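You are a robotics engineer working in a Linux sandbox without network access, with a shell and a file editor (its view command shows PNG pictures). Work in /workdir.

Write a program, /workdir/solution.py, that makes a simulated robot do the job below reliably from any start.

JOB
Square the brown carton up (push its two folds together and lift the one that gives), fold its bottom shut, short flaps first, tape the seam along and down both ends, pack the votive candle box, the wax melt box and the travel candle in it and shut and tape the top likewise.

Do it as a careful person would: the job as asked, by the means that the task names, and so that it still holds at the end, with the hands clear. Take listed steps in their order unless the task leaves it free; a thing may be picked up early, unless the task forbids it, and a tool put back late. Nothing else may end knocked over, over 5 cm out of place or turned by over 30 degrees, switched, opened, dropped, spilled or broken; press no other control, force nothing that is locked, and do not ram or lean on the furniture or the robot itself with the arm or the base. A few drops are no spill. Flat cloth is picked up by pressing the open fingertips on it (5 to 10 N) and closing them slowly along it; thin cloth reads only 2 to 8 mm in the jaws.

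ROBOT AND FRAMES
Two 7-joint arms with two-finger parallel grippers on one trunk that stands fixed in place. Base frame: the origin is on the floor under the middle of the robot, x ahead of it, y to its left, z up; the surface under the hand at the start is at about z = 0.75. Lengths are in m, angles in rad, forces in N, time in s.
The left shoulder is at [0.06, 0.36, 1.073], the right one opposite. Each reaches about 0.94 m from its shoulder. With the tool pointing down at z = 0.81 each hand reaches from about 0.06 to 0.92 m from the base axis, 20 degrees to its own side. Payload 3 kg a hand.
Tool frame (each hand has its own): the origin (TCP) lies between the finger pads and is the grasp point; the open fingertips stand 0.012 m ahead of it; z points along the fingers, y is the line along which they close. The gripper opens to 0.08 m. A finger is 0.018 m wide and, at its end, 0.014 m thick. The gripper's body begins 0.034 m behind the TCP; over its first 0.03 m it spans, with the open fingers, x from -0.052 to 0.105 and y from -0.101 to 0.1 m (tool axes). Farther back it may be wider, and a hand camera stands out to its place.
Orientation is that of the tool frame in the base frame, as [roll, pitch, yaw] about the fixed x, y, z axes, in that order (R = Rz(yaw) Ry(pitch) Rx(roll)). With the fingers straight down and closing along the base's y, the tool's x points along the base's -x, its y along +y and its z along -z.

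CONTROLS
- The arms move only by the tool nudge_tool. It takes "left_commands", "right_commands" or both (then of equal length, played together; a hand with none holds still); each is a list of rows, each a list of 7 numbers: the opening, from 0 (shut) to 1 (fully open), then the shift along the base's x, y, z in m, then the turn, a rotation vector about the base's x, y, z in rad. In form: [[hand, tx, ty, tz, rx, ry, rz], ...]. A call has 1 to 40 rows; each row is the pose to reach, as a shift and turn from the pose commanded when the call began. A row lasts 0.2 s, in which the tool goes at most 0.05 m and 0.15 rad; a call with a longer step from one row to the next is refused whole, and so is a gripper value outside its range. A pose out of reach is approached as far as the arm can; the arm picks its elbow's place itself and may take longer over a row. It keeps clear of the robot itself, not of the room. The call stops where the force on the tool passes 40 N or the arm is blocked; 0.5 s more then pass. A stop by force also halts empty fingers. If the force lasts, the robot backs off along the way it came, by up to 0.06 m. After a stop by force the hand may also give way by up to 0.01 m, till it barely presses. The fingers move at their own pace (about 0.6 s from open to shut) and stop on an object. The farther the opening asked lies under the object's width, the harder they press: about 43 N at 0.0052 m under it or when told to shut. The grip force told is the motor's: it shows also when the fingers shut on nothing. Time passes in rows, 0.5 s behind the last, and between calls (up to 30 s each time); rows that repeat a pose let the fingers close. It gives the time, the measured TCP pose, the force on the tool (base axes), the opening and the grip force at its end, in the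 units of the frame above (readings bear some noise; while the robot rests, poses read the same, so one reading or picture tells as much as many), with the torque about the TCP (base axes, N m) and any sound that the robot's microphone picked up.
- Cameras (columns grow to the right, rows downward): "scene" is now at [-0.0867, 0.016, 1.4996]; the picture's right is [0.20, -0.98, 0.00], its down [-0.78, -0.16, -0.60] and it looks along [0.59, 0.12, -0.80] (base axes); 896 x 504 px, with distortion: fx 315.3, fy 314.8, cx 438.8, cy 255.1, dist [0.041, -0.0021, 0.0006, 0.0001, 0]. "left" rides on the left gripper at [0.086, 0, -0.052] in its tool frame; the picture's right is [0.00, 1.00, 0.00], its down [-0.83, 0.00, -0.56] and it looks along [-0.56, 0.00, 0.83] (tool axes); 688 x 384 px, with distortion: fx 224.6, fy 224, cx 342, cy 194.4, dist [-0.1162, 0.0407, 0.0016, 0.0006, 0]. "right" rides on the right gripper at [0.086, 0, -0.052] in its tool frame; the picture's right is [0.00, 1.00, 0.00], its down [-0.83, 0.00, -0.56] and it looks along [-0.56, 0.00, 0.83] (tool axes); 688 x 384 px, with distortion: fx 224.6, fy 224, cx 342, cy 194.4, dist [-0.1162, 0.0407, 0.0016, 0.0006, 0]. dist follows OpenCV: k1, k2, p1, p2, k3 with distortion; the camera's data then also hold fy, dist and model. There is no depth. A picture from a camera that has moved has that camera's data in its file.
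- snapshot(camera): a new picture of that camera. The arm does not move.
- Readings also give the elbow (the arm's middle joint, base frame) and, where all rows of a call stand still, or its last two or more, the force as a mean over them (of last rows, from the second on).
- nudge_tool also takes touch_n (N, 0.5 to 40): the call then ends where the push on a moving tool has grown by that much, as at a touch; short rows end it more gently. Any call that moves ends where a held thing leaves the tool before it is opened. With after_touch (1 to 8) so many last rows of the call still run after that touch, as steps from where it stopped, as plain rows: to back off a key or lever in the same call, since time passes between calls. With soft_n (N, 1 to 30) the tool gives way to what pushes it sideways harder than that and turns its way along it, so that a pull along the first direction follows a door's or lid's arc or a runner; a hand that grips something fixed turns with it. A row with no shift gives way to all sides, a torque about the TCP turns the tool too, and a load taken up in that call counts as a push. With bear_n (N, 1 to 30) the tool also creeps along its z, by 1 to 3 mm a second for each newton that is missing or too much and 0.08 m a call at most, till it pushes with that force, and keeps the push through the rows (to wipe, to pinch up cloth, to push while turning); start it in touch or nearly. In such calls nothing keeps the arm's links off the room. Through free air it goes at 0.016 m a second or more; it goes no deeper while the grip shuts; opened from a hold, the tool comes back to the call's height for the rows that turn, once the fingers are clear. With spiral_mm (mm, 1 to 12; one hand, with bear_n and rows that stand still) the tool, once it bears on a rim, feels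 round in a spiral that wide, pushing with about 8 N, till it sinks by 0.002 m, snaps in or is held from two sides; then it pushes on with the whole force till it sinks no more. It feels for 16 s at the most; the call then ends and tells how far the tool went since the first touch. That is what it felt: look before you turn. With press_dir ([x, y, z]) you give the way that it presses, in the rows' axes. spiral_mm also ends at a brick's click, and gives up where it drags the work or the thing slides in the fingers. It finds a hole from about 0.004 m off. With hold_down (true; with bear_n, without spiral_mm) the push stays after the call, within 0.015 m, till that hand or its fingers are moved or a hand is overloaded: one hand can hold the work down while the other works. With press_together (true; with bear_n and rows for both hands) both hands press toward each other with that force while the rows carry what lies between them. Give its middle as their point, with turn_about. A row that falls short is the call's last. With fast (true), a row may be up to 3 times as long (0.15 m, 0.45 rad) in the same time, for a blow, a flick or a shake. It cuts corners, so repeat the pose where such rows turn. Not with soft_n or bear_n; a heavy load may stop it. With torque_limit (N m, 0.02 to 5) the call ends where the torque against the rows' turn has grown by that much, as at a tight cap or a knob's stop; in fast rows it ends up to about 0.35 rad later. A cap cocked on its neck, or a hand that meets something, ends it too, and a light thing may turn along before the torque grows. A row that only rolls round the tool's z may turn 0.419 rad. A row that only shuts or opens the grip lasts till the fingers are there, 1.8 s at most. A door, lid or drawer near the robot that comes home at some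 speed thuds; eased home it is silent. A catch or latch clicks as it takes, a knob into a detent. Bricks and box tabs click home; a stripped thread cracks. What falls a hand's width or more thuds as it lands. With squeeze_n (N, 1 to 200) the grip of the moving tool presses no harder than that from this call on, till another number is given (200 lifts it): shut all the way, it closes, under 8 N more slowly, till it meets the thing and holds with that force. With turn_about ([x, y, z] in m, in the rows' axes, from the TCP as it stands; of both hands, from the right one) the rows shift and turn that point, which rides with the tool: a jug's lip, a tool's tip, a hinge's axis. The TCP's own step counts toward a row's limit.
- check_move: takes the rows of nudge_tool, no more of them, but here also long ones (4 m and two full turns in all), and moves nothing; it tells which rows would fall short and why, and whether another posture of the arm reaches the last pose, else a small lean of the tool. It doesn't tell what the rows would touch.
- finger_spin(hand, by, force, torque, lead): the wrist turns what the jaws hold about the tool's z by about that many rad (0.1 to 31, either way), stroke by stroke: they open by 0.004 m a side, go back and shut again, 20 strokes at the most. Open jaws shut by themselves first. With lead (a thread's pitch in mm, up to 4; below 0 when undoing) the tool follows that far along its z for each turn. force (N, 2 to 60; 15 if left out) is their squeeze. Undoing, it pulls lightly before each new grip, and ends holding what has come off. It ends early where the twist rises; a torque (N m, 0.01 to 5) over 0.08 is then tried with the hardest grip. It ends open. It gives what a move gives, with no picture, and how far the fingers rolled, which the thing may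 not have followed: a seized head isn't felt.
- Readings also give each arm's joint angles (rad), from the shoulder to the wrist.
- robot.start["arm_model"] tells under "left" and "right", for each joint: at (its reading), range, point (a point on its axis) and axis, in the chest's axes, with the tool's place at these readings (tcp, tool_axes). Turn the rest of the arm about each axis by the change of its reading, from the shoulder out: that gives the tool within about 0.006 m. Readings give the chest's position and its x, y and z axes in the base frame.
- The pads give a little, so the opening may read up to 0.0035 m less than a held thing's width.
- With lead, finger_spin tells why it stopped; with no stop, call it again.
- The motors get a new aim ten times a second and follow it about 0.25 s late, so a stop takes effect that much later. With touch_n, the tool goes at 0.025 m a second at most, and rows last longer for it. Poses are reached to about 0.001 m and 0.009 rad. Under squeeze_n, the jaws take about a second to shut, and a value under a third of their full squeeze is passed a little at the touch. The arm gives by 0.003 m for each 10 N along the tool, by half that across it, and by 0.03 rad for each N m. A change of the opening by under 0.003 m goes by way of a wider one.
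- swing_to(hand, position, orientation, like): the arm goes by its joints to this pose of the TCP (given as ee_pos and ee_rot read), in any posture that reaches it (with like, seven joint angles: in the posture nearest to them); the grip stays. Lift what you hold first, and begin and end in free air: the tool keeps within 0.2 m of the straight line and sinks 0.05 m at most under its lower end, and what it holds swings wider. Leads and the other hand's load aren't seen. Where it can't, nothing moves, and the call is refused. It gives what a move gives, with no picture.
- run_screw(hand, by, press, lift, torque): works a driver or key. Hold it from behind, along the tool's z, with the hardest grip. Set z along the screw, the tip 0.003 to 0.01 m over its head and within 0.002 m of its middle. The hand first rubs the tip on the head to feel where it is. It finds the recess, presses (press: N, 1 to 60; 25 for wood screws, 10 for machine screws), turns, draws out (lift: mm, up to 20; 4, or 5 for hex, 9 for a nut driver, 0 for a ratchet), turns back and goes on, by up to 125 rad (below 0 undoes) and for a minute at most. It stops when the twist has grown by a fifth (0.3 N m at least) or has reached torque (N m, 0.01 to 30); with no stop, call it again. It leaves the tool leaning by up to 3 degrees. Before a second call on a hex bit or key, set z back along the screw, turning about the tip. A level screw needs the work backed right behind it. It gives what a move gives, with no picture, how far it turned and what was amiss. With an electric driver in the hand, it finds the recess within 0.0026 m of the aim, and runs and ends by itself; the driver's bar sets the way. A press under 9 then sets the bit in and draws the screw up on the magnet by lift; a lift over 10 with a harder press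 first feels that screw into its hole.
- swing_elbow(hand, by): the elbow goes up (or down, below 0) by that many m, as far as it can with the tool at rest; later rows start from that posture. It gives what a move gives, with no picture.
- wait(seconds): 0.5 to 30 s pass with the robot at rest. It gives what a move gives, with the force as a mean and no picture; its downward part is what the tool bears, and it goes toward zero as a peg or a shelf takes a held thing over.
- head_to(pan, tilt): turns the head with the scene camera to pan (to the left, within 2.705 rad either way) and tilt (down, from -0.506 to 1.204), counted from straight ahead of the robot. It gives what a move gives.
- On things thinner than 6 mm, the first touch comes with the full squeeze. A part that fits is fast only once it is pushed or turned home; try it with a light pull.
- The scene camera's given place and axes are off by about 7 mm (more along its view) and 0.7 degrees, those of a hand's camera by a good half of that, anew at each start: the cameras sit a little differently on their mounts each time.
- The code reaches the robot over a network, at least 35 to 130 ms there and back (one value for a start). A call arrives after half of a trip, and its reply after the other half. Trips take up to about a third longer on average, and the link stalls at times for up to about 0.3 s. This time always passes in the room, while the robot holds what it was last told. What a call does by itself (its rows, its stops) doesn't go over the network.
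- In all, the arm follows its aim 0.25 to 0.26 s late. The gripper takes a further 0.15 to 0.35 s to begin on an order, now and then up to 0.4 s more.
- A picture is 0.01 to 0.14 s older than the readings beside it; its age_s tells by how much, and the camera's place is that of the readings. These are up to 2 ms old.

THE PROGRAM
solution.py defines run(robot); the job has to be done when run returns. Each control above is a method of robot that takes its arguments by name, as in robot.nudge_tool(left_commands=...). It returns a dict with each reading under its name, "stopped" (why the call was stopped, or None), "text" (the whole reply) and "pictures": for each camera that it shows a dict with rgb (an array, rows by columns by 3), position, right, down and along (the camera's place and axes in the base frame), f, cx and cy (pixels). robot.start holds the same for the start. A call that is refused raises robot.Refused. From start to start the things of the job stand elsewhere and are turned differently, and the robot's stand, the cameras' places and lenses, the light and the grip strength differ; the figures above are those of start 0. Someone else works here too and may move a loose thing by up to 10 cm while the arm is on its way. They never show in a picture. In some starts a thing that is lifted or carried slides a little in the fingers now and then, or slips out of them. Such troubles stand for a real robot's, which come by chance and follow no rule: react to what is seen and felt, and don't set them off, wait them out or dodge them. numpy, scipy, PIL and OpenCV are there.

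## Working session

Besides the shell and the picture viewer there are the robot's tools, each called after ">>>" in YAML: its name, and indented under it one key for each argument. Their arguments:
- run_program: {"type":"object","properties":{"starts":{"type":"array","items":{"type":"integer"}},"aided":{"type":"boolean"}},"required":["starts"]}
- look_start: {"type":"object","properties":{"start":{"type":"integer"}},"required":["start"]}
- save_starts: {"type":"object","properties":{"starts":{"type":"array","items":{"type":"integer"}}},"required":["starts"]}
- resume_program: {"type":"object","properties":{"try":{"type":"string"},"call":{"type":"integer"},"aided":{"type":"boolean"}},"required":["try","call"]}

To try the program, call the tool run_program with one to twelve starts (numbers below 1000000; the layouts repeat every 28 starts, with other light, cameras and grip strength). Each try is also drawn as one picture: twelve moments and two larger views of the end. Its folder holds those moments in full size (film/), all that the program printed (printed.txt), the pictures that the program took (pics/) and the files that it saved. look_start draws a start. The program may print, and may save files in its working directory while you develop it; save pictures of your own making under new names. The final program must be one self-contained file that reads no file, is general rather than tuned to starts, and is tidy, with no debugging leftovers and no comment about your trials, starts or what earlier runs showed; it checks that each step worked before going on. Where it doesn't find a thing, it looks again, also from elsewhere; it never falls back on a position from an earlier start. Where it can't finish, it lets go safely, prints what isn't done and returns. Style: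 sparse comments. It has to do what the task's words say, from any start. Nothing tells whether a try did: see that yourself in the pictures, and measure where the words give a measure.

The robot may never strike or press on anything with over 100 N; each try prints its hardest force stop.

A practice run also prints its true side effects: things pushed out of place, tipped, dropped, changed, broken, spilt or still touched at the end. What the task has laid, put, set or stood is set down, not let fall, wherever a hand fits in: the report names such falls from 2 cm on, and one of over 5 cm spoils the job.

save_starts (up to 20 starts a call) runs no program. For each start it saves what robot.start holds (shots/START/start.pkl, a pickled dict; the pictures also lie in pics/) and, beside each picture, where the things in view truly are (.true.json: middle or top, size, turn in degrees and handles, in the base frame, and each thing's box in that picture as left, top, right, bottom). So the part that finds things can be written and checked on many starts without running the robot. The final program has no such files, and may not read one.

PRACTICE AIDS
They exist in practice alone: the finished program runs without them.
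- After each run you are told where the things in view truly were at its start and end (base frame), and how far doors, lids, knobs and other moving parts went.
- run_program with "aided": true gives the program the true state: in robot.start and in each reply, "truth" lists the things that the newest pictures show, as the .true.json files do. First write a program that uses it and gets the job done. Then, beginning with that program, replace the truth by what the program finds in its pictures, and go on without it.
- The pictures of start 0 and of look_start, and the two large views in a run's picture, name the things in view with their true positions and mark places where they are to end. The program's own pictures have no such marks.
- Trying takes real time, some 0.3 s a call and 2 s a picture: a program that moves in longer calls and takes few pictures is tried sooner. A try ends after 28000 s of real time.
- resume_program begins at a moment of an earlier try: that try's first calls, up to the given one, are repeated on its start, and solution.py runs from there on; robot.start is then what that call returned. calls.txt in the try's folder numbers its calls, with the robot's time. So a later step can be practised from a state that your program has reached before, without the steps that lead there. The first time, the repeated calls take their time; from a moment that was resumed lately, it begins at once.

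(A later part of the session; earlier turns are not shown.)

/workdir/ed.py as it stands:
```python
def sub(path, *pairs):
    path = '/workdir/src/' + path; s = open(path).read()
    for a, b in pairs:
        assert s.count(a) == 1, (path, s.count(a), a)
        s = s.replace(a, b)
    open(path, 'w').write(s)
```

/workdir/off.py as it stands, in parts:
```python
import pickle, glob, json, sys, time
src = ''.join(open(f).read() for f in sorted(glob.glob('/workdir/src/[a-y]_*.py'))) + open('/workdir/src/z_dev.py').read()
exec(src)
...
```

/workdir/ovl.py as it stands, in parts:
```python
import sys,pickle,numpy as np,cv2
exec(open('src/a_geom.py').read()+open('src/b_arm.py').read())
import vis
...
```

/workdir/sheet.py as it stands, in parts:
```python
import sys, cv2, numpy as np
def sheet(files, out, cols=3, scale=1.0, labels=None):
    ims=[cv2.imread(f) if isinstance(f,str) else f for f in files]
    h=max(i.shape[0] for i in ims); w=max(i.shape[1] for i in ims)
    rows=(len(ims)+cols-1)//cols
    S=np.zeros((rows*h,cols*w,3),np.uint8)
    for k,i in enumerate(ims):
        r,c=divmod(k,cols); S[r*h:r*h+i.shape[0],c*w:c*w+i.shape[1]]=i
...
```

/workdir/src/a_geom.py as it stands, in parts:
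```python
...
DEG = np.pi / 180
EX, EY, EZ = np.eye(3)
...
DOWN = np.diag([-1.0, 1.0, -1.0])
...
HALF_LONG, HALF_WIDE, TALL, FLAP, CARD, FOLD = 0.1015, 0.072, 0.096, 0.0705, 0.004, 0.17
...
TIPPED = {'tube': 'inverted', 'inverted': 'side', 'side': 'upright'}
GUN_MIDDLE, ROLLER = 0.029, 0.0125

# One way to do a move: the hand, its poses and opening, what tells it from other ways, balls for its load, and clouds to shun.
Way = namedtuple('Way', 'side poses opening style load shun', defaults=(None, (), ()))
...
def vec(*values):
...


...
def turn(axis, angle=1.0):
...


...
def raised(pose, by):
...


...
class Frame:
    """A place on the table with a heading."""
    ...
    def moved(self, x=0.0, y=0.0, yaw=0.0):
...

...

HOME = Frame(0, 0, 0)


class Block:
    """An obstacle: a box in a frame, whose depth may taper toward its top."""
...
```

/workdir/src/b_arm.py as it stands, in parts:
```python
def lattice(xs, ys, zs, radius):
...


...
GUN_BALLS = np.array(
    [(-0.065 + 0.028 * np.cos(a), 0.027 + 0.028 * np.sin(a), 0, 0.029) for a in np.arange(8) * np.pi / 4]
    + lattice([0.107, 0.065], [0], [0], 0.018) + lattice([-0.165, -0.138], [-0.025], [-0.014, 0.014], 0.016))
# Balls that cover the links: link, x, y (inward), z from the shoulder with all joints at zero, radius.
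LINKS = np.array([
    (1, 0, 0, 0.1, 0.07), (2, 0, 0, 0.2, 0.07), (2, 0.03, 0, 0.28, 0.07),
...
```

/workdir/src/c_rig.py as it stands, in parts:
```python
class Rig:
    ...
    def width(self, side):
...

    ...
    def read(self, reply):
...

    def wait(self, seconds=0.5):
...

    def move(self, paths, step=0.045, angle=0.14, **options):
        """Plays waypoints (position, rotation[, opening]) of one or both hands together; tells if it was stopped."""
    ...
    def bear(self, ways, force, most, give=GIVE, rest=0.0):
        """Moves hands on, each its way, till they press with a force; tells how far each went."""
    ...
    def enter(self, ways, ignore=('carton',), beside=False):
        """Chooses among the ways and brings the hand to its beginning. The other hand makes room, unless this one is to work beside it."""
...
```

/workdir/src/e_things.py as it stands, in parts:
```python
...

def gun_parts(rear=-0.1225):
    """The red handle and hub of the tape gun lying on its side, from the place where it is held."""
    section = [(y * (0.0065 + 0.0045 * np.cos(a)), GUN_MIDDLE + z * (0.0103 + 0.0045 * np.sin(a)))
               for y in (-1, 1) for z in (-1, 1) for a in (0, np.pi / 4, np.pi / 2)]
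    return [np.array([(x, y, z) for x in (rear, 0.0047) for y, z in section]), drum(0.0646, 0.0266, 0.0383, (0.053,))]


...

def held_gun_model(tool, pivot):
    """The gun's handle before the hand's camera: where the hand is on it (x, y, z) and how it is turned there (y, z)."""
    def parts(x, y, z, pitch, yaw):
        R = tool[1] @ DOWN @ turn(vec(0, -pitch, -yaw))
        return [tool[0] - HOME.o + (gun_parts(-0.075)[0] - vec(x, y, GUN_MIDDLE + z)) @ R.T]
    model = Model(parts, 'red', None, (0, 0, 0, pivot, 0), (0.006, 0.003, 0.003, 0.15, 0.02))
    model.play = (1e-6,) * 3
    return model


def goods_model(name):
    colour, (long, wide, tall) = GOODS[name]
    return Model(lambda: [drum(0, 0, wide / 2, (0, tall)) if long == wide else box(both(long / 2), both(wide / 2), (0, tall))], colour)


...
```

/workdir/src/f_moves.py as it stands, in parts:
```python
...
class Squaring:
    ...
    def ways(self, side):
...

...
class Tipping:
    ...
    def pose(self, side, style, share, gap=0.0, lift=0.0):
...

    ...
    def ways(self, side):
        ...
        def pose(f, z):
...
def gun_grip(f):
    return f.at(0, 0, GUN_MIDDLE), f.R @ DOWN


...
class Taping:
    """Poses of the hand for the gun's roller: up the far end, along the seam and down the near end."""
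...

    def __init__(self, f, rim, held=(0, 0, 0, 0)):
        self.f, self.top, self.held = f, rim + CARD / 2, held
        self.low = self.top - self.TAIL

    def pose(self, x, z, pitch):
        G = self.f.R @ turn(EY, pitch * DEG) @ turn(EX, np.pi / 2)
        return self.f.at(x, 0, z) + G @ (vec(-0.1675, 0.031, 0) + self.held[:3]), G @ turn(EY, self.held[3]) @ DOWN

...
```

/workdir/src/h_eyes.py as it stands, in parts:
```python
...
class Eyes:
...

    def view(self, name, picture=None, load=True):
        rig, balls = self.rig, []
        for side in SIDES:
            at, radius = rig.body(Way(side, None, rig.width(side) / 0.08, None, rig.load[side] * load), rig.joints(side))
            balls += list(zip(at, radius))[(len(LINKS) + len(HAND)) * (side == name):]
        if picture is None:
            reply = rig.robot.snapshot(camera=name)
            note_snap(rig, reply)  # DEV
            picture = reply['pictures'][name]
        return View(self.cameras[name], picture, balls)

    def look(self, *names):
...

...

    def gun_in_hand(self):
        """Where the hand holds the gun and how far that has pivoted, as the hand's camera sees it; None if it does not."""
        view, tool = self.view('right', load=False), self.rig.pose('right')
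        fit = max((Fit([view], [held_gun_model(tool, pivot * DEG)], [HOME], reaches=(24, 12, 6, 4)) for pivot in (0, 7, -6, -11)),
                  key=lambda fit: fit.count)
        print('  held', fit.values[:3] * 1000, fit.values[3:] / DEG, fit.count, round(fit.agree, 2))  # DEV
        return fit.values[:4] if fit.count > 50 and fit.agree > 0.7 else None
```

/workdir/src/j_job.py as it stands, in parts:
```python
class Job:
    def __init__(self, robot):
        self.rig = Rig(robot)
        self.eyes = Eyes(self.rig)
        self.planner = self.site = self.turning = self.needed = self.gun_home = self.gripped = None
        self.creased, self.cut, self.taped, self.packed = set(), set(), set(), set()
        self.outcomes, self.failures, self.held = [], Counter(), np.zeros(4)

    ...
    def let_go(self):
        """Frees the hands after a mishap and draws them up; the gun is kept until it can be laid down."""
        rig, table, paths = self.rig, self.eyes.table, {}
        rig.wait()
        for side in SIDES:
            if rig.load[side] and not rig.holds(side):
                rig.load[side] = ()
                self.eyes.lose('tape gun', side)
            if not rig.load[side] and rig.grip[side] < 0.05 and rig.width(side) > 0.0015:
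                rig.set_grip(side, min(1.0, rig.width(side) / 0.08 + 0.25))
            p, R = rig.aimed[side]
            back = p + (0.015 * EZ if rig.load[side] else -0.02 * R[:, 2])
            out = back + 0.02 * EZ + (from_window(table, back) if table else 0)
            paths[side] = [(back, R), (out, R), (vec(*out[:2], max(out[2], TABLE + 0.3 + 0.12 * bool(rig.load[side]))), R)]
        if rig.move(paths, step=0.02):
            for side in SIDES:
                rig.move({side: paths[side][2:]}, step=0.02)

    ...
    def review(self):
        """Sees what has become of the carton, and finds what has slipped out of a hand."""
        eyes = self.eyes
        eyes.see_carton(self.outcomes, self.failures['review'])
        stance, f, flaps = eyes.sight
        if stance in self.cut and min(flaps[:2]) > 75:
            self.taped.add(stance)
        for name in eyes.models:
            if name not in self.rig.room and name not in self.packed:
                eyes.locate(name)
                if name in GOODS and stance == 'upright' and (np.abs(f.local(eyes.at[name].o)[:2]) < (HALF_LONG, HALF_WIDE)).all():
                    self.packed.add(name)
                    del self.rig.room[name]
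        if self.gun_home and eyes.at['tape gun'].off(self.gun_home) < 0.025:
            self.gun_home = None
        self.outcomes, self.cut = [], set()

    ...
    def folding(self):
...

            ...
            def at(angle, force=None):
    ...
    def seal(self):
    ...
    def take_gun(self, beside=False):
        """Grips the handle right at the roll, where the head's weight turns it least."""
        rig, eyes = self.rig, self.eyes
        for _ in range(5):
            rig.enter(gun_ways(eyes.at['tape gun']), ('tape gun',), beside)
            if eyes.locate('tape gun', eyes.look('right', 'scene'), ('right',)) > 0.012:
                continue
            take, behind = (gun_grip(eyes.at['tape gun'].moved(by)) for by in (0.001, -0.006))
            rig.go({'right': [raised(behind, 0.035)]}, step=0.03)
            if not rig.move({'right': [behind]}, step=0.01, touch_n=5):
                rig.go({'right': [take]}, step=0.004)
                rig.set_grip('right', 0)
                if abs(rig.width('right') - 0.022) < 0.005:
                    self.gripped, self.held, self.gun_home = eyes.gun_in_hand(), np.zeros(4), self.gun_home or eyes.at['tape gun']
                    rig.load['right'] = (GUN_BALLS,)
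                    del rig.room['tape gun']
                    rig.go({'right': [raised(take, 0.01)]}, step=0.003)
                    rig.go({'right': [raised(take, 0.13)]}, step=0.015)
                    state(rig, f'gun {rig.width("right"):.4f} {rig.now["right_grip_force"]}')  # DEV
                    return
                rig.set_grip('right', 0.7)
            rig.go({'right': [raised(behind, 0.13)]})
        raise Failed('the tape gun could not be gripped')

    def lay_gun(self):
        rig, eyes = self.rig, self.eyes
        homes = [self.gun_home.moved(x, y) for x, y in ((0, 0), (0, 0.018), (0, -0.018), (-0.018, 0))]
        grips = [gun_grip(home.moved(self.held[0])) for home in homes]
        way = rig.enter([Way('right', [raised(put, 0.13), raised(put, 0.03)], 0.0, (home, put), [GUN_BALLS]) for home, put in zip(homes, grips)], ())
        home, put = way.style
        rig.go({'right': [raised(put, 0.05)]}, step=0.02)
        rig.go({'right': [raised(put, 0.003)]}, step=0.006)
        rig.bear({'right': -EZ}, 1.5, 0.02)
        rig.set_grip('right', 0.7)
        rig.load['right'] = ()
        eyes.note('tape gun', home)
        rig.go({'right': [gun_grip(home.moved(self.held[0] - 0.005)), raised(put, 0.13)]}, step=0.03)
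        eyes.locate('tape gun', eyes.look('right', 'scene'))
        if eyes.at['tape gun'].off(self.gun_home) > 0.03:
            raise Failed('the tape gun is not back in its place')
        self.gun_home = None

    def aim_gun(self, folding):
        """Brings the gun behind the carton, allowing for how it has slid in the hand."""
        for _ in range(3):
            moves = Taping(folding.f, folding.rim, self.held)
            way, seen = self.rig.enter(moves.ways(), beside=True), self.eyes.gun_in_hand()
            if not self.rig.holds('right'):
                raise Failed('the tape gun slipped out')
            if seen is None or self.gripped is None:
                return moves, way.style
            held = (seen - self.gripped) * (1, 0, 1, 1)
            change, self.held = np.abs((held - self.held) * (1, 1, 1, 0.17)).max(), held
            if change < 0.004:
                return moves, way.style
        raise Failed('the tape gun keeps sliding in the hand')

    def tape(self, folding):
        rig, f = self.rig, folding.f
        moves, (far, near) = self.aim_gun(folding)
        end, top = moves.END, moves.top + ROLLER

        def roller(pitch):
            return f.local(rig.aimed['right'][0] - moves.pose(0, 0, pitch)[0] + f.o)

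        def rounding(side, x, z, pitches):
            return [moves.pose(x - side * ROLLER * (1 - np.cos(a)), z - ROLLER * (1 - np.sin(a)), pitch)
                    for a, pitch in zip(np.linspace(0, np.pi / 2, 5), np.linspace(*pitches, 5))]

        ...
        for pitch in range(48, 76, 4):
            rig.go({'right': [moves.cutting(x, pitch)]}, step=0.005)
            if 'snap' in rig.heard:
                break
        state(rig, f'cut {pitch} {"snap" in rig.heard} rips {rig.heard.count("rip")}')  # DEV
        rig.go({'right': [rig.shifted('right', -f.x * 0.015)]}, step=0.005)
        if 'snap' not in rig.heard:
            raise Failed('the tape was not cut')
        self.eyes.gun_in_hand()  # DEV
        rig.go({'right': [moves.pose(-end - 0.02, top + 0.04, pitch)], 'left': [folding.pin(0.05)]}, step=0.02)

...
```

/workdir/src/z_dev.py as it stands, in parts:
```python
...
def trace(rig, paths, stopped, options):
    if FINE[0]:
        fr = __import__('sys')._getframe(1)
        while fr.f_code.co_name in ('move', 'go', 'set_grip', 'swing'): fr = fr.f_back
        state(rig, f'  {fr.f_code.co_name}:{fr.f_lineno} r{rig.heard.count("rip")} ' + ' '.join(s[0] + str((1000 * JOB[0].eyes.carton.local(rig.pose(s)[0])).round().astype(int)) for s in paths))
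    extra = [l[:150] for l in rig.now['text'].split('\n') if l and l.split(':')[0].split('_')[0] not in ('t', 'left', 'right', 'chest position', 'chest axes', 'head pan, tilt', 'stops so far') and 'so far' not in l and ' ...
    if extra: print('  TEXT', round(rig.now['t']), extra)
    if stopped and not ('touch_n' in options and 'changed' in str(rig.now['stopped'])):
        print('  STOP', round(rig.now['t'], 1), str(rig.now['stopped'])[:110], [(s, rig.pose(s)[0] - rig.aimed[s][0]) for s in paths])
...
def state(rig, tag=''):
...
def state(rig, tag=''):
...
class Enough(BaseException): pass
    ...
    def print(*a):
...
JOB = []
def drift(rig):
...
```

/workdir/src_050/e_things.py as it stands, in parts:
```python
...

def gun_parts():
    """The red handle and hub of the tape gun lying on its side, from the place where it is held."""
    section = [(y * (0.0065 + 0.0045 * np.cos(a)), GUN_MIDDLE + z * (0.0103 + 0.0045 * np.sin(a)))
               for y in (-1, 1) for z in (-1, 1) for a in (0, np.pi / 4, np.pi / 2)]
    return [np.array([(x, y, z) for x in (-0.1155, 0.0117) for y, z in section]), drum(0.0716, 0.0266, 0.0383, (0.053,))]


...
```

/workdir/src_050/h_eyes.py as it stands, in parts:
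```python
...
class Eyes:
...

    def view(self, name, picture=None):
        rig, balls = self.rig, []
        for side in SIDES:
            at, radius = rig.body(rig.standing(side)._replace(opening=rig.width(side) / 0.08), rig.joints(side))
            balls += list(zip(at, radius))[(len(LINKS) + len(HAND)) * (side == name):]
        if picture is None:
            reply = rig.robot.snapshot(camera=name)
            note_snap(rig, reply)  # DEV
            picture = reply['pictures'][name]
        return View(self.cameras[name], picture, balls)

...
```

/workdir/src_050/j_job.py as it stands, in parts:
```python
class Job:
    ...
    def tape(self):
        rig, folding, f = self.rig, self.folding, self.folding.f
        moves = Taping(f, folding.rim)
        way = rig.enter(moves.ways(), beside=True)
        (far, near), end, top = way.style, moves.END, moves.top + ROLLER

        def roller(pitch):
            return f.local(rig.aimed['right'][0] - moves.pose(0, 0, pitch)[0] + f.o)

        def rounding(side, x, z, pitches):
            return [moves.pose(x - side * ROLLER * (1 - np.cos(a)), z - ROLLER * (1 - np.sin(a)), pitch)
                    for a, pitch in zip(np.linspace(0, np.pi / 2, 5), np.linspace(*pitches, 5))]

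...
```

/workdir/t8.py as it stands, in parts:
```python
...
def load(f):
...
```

View /workdir/v/a.png

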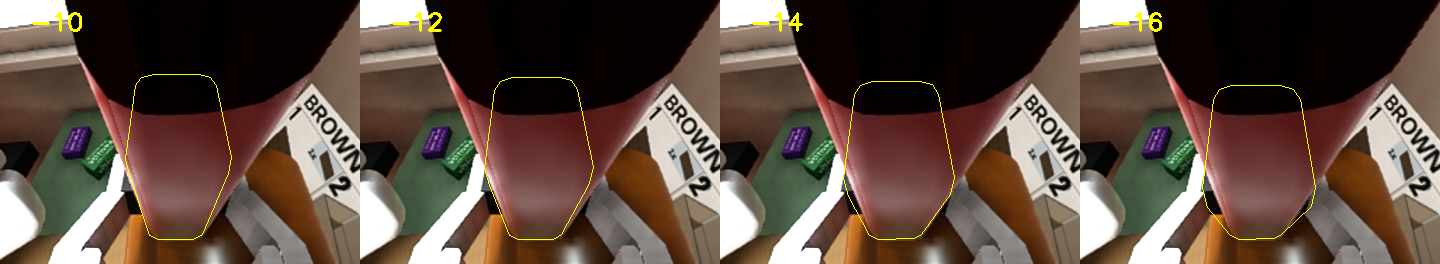

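```bash
cd /workdir && python - <<'E'
import re
from ed import sub
sub('a_geom.py', ("GUN_MIDDLE, ROLLER = 0.029, 0.0125", "GUN_MIDDLE, ROLLER = 0.029, 0.0125\n# The hand leans on the gun so that its camera backs the handle: a weak grip alone lets the head sag.\nON_GUN = np.array([[-0.9816, 0, 0.1908], [0, 1, 0], [-0.1908, 0, -0.9816]])"))
s=open('src/a_geom.py').read()
s=s.replace("\n# The hand leans on the gun so that its camera backs the handle: a weak grip alone lets the head sag.\nON_GUN = np.array([[-0.9816, 0, 0.1908], [0, 1, 0], [-0.1908, 0, -0.9816]])","")
s=s.replace("HOME = Frame(0, 0, 0)\n","HOME = Frame(0, 0, 0)\n# The hand leans back on the gun, so that its camera backs the handle: a weak grip alone lets the head sag.\nON_GUN = turn(EY, -11 * DEG) @ DOWN\n")
open('src/a_geom.py','w').write(s)
sub('b_arm.py', ("lattice([-0.165, -0.138], [-0.025], [-0.014, 0.014], 0.016))\n", "lattice([-0.165, -0.138], [-0.025], [-0.014, 0.014], 0.016))\nGUN_BALLS[:, :3] = GUN_BALLS[:, :3] @ DOWN @ ON_GUN\n"))
s=open('src/e_things.py').read()
a=s.index("def held_gun_model"); b=s.index("def goods_model")
s=s[:a]+s[b:]
s=s.replace("def gun_parts(rear=-0.1225):","def gun_parts():").replace("for x in (rear, 0.0047)","for x in (-0.1225, 0.0047)")
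open('src/e_things.py','w').write(s)
s=open('src/h_eyes.py').read()
s=s[:s.index("\n    def gun_in_hand")]
s=s.replace("def view(self, name, picture=None, load=True):","def view(self, name, picture=None):").replace("rig.load[side] * load)","rig.load[side])")
open('src/h_eyes.py','w').write(s)
sub('f_moves.py', ("return f.at(0, 0, GUN_MIDDLE), f.R @ DOWN", "return f.at(-0.002, 0, GUN_MIDDLE), f.R @ ON_GUN"),
 ("def __init__(self, f, rim, held=(0, 0, 0, 0)):\n        self.f, self.top, self.held = f, rim + CARD / 2, held", "def __init__(self, f, rim):\n        self.f, self.top = f, rim + CARD / 2"),
 ("G @ (vec(-0.1675, 0.031, 0) + self.held[:3]), G @ turn(EY, self.held[3]) @ DOWN", "G @ vec(-0.1695, 0.031, 0), G @ ON_GUN"))
s=open('src/j_job.py').read()
a=s.index("    def aim_gun"); b=s.index("    def tape(")
s=s[:a]+s[b:]
open('src/j_job.py','w').write(s)
sub('j_job.py', ("self.gun_home = self.gripped = None", "self.gun_home = None"),
 ("self.outcomes, self.failures, self.held = [], Counter(), np.zeros(4)", "self.outcomes, self.failures = [], Counter()"),
 ("        moves, (far, near) = self.aim_gun(folding)\n", "        moves = Taping(f, folding.rim)\n        far, near = rig.enter(moves.ways(), beside=True).style\n"),
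 ("        self.eyes.gun_in_hand()  # DEV\n", ""),
 ("gun_grip(home.moved(self.held[0])) for home", "gun_grip(home) for home"),
 ("gun_grip(home.moved(self.held[0] - 0.005)), raised(put, 0.13)", "raised(gun_grip(home.moved(-0.005)), 0.002), raised(put, 0.13)"),
 ("""            if not rig.move({'right': [behind]}, step=0.01, touch_n=5):
                rig.go({'right': [take]}, step=0.004)
""", """            if not rig.move({'right': [raised(behind, 0.002)]}, step=0.01, touch_n=5):
                rig.go({'right': [take]}, step=0.004)
                state(rig, 'at gun')  # DEV
"""),
 ("self.gripped, self.held, self.gun_home = eyes.gun_in_hand(), np.zeros(4), self.gun_home or eyes.at['tape gun']", "self.gun_home = self.gun_home or eyes.at['tape gun']\n                    eyes.view('right')  # DEV"),
)
sub('z_dev.py', ("""r{rig.heard.count("rip")} '""", """r{rig.heard.count("rip")} w{rig.width("right") * 1000:.1f} '"""))
E
cat > exp/b.py <<'E'
def tape(job, folding):
    rig, f = job.rig, folding.f
    moves = Taping(f, folding.rim)
    far, near = rig.enter(moves.ways(), beside=True).style
    job.eyes.look('right', 'scene')
    end = moves.END
    rig.wait(2); rest, rig.heard = rig.force('right'), ''
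    def S(tag):
        rig.wait(1); print(tag, 'F', (rig.force('right') - rest).round(1), 'T', np.round(rig.now['right_torque'], 2), f'w {rig.width("right") * 1000:.1f}', 'rips', rig.heard.count('rip'), drift(rig))
    S(f'free {far}')
    for force in (2.5, 4, 5.5, 7):
        rig.go({'right': [moves.pose(end + 0.012, moves.low, far)]}, step=0.02)
        S('low')
        x = end + 0.012 - rig.bear({'right': -f.x}, force, 0.03, 0.0006, rest)['right']
        S(f'{force} at {1000 * (x - end):.1f}')
        for dz in (0.012, 0.024, 0.036):
            rig.go({'right': [moves.pose(x, moves.low + dz, far)]}, step=0.004); S(f'   {dz}')
        if 'rip' in rig.heard: break
        rig.go({'right': [moves.pose(end + 0.012, moves.low + dz, far)]}, step=0.01); S('off')
    job.eyes.look('right', 'scene')
    raise Enough
def go(job):
    JOB[:] = [job]; Job.tape = tape
    job.seal()
E
grep "^== 10" runs/057_start9/log.txt; ./rs.sh 057_start9 10seal - exp/b.py
```

```text
== 10seal call 109 t 214
call 109
```

>>> resume_program:
  try: "057_start9"
  call: 109
  aided: true

```text
start 9: the program crashed; ended at 377 s after 118 calls; force stops 0; side effects: pa carton back bottom is still touched; pa carton front bottom is still touched; pa gun is still touched; picture: runs/058_start9/film.png
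truly, at the start (base frame, m): brown carton middle [0.44, 0.16, 0.752], turned -90.0 degrees; votive candle box middle [0.43, 0.395, 0.77], turned 58.0 degrees; brown carton inside top [0.398, 0.16, 0.823], turned -90.0 degrees; wax melt box middle [0.338, 0.453, 0.764], turned 93.0 degrees; travel candle middle [0.626, 0.402, 0.77], turned 110.0 degrees; brown carton back wall middle [0.44, 0.02, 0.761], turned to 178.0 degrees (shut 90.0, open 0.0); brown carton back top flap middle [0.524, 0.02, 0.761], turned to 0.0 degrees (shut 90.0, open 0.0); brown carton front top flap middle [0.524, 0.16, 0.752], turned to 0.0 degrees (shut 90.0, open 0.0); brown carton left wall middle [0.44, 0.19, 0.758], turned to 2.0 degrees (shut 90.0, open 0.0); brown carton left top flap middle [0.52, 0.19, 0.758], turned to 0.0 degrees (shut 90.0, open 0.0); brown carton back bottom flap middle [0.356, 0.02, 0.761], turned to 0.0 degrees (shut 90.0, open 0.0); brown carton front bottom flap middle [0.356, 0.16, 0.752], turned to 0.0 degrees (shut 90.0, open 0.0); brown carton left bottom flap middle [0.36, 0.19, 0.758], turned to 0.0 degrees (shut 90.0, open 0.0); carton leaflet middle [0.769, 0.09, 0.883], turned -90.0 degrees; red tape gun middle [0.459, -0.213, 0.779], turned 5.0 degrees
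truly, at the end (base frame, m): brown carton middle [0.478, 0.03, 0.869], turned 2.0 degrees; votive candle box middle [0.43, 0.395, 0.77], turned 58.0 degrees; brown carton inside top [0.475, 0.102, 0.911], turned 2.0 degrees; wax melt box middle [0.338, 0.453, 0.764], turned 93.0 degrees; travel candle middle [0.626, 0.402, 0.77], turned 110.0 degrees; brown carton left bottom flap middle [0.413, 0.098, 0.913], turned to 90.0 degrees (shut 90.0, open 0.0); red tape gun middle [0.631, 0.092, 1.003], turned -77.0 degrees; brown carton left wall middle [0.377, 0.099, 0.869], turned to 87.2 degrees (shut 90.0, open 0.0); brown carton front bottom flap middle [0.476, 0.066, 0.917], turned to 90.3 degrees (shut 90.0, open 0.0); brown carton back bottom flap middle [0.481, 0.138, 0.917], turned to 90.3 degrees (shut 90.0, open 0.0); brown carton back wall middle [0.48, 0.174, 0.869], turned to 92.8 degrees (shut 90.0, open 0.0); brown carton right bottom flap middle [0.545, 0.105, 0.913], turned to 90.0 degrees (shut 90.0, open 0.0); brown carton left top flap middle [0.377, 0.099, 0.789], turned to 0.0 degrees (shut 90.0, open 0.0); brown carton right wall middle [0.581, 0.105, 0.869], turned to 87.2 degrees (shut 90.0, open 0.0); brown carton front top flap middle [0.478, 0.031, 0.785], turned to 1.0 degrees (shut 90.0, open 0.0); brown carton back top flap middle [0.48, 0.173, 0.785], turned to 0.4 degrees (shut 90.0, open 0.0)
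truly, parts that move: brown carton back wall turns from 90 (shut) to 0 (open) degrees: 178 at the start, 45 to 178 on the way, 92.8 at the end; brown carton back top flap turns from 90 (shut) to 0 (open) degrees: 0 at the start, -0.8 to 2.3 on the way, 0.4 at the end; brown carton front top flap turns from 90 (shut) to 0 (open) degrees: 0 at the start, -0.6 to 1.4 on the way, 1 at the end; brown carton left wall turns from 90 (shut) to 0 (open) degrees: 2 at the start, 2 to 135 on the way, 87.2 at the end; brown carton left top flap turns from 90 (shut) to 0 (open) degrees: 0 at the start, 0 to 0 on the way, 0 at the end; brown carton back bottom flap turns from 90 (shut) to 0 (open) degrees: 0 at the start, -1.2 to 90.3 on the way, 90.3 at the end; brown carton front bottom flap turns from 90 (shut) to 0 (open) degrees: 0 at the start, -1.6 to 90.4 on the way, 90.3 at the end; brown carton left bottom flap turns from 90 (shut) to 0 (open) degrees: 0 at the start, 0 to 104.4 on the way, 90 at the end
Traceback (most recent call last):
  File "solution.py", line 2268, in run
    job = restore(CK, robot); guarded(job, lambda: go(job))
                              ~~~~~~~^^^^^^^^^^^^^^^^^^^^^^
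  File "solution.py", line 2216, in guarded
    try: work()
         ~~~~^^
  File "solution.py", line 2268, in <lambda>
    job = restore(CK, robot); guarded(job, lambda: go(job))
                                                   ~~^^^^^
  File "solution.py", line 2265, in go
    job.seal()
    ~~~~~~~~^^
  File "solution.py", line 1856, in seal
    self.tape(folding)
    ~~~~~~~~~^^^^^^^^^
  File "solution.py", line 2255, in tape
    x = end + 0.012 - rig.bear({'right': -f.x}, force, 0.03, 0.0006, rest)['right']
                      ~~~~~~~~^^^^^^^^^^^^^^^^^^^^^^^^^^^^^^^^^^^^^^^^^^^^
  File "solution.py", line 379, in bear
    raise Failed('a hand met nothing to press on')
<run_path>.Failed: a hand met nothing to press on
```

```bash
cd /workdir && sed -n '/seam held/,$p' runs/058_start9/log.txt | cut -c1-150 | sed 's/ B= sq87//'; python sheet.py v/a.png 3 0.8 $(ls runs/058_start9/pics/*right.png | tail -3)
```

```text
263 seam held L -1,0,17 R 1,0,0 @8,1,-0.7
    (0.4769, 0.1025, 0.6) [0.0008 0.0008 0.0119] [ 1. 90. 90. 90. 90.]
    (0.4747, 0.1030, 1.7) [0.0037 0.0012 0.025 ] [ 0. 45. 45. 50. 50.]
    (0.4747, 0.1030, 1.7) [0.0037 0.0012 0.025 ] [ 0. -1. 45. 50. 50.]
263 SEE inverted (0.4769, 0.1025, 0.6) err -2,0,-1.1 v 1 90 90 90 90 [shut n67 a0.84 f0.36; shut n66 a0.80 f0.42; shut n66 a0.80 f0.43]
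271 SEE tape (0.4319, -0.2322, 5.3) err -1,0,0.3 [tape n216 a0.98 f0.95]
276 at gun L -2,0,18 R 0,0,0 @2,-0,-1.4
282 gun 0.0220 20.0 L 0,0,18 R 0,0,-5 @2,-0,-1.4
free 91 F [ 0.5 -0.1 -0.6] T [ 0.07  0.08 -0.01] w 22.0 rips 0 @2,-0,1.1
low F [ 0.1 -0.3 -0.6] T [0.07 0.09 0.  ] w 22.0 rips 0 @2,-0,1.1
2.5 at -0.4 F [ 1.8 -0.8  0.1] T [ 0.1  -0.22  0.08] w 22.0 rips 0 @2,-0,1.1
   0.012 F [ 3.1 -1.2 -0.2] T [ 0.09 -0.29  0.18] w 22.0 rips 0 @2,-0,1.1
   0.024 F [ 2.2 -0.3  0.2] T [ 0.08 -0.28  0.13] w 22.0 rips 0 @2,-0,1.1
   0.036 F [ 2.6 -0.3 -1.1] T [ 0.07 -0.18  0.11] w 22.0 rips 0 @2,-0,1.1
off F [ 0.4 -0.7 -1.6] T [ 0.12  0.09 -0.02] w 22.0 rips 0 @2,-0,1.1
low F [ 0.  -0.2 -0.3] T [0.09 0.07 0.01] w 22.0 rips 0 @2,-0,1.1
4 at -5.5 F [ 3.6 -0.6 -0.6] T [ 0.07 -0.45  0.23] w 22.2 rips 0 @2,-0,1.1
   0.012 F [ 3.2 -0.9 -1.3] T [ 0.09 -0.39  0.18] w 22.3 rips 0 @2,-0,1.1
   0.024 F [ 2.6 -1.4 -0.2] T [ 0.07 -0.35  0.15] w 22.3 rips 0 @2,-0,1.1
   0.036 F [ 2.8  0.1 -0.4] T [ 0.04 -0.32  0.18] w 22.3 rips 0 @2,-0,1.1
off F [-0.5 -0.3 -0.4] T [ 0.12  0.07 -0.03] w 21.8 rips 0 @2,-0,1.1
low F [-0.6 -1.  -1.1] T [ 0.1   0.09 -0.01] w 21.8 rips 0 @2,-0,1.1
5.5 at -10.9 F [ 4.7 -1.2 -0.7] T [ 0.01 -0.53  0.18] w 22.5 rips 0 @2,-0,1.1
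   0.012 F [ 3.1 -0.8 -0.4] T [ 0.07 -0.38  0.14] w 22.6 rips 0 @2,-0,1.1
   0.024 F [ 3.1 -1.  -0.5] T [ 0.08 -0.41  0.2 ] w 22.6 rips 0 @2,-0,1.1
   0.036 F [ 3.  -1.2 -1. ] T [ 0.08 -0.4   0.17] w 22.6 rips 0 @2,-0,1.1
off F [-0.2 -0.7 -0.1] T [ 0.04  0.04 -0.03] w 22.1 rips 0 @2,-0,1.1
low F [ 0.1 -0.3 -0.1] T [ 0.08  0.1  -0.03] w 22.1 rips 0 @2,-0,1.1
```

```bash
cd /workdir && ls && wc -l src/*.py && ls runs | tail -20
```

```text
__pycache__
cache.py
col.py
crop.py
dims.py
dry.py
dryall.sh
ed.py
exp
kin.py
last.sh
lay.py
lib0.py
lib1.py
mk.sh
off.py
ovl.py
pics
pp.py
rs.sh
run.tmp
runs
sheet.py
shots
sim.py
solution.py
src
src_050
start0
stubs.py
t1.py
t2.py
t3.py
t4.py
t5.py
t6.py
t7.py
t8.py
tv.py
unfold.py
v
vis.py
   172 src/a_geom.py
   120 src/b_arm.py
   247 src/c_rig.py
   204 src/d_view.py
   152 src/e_things.py
   291 src/f_moves.py
   180 src/g_site.py
   194 src/h_eyes.py
   498 src/j_job.py
   179 src/z_dev.py
  2237 total
050_start7
050_start8
050_start9
051_start7
052_start9
053_start30
053_start32
053_start33
053_start34
053_start39
053_start42
053_start8
053_start9
054_start9
055_start32
056_start30
057_start30
057_start33
057_start9
058_start9
```

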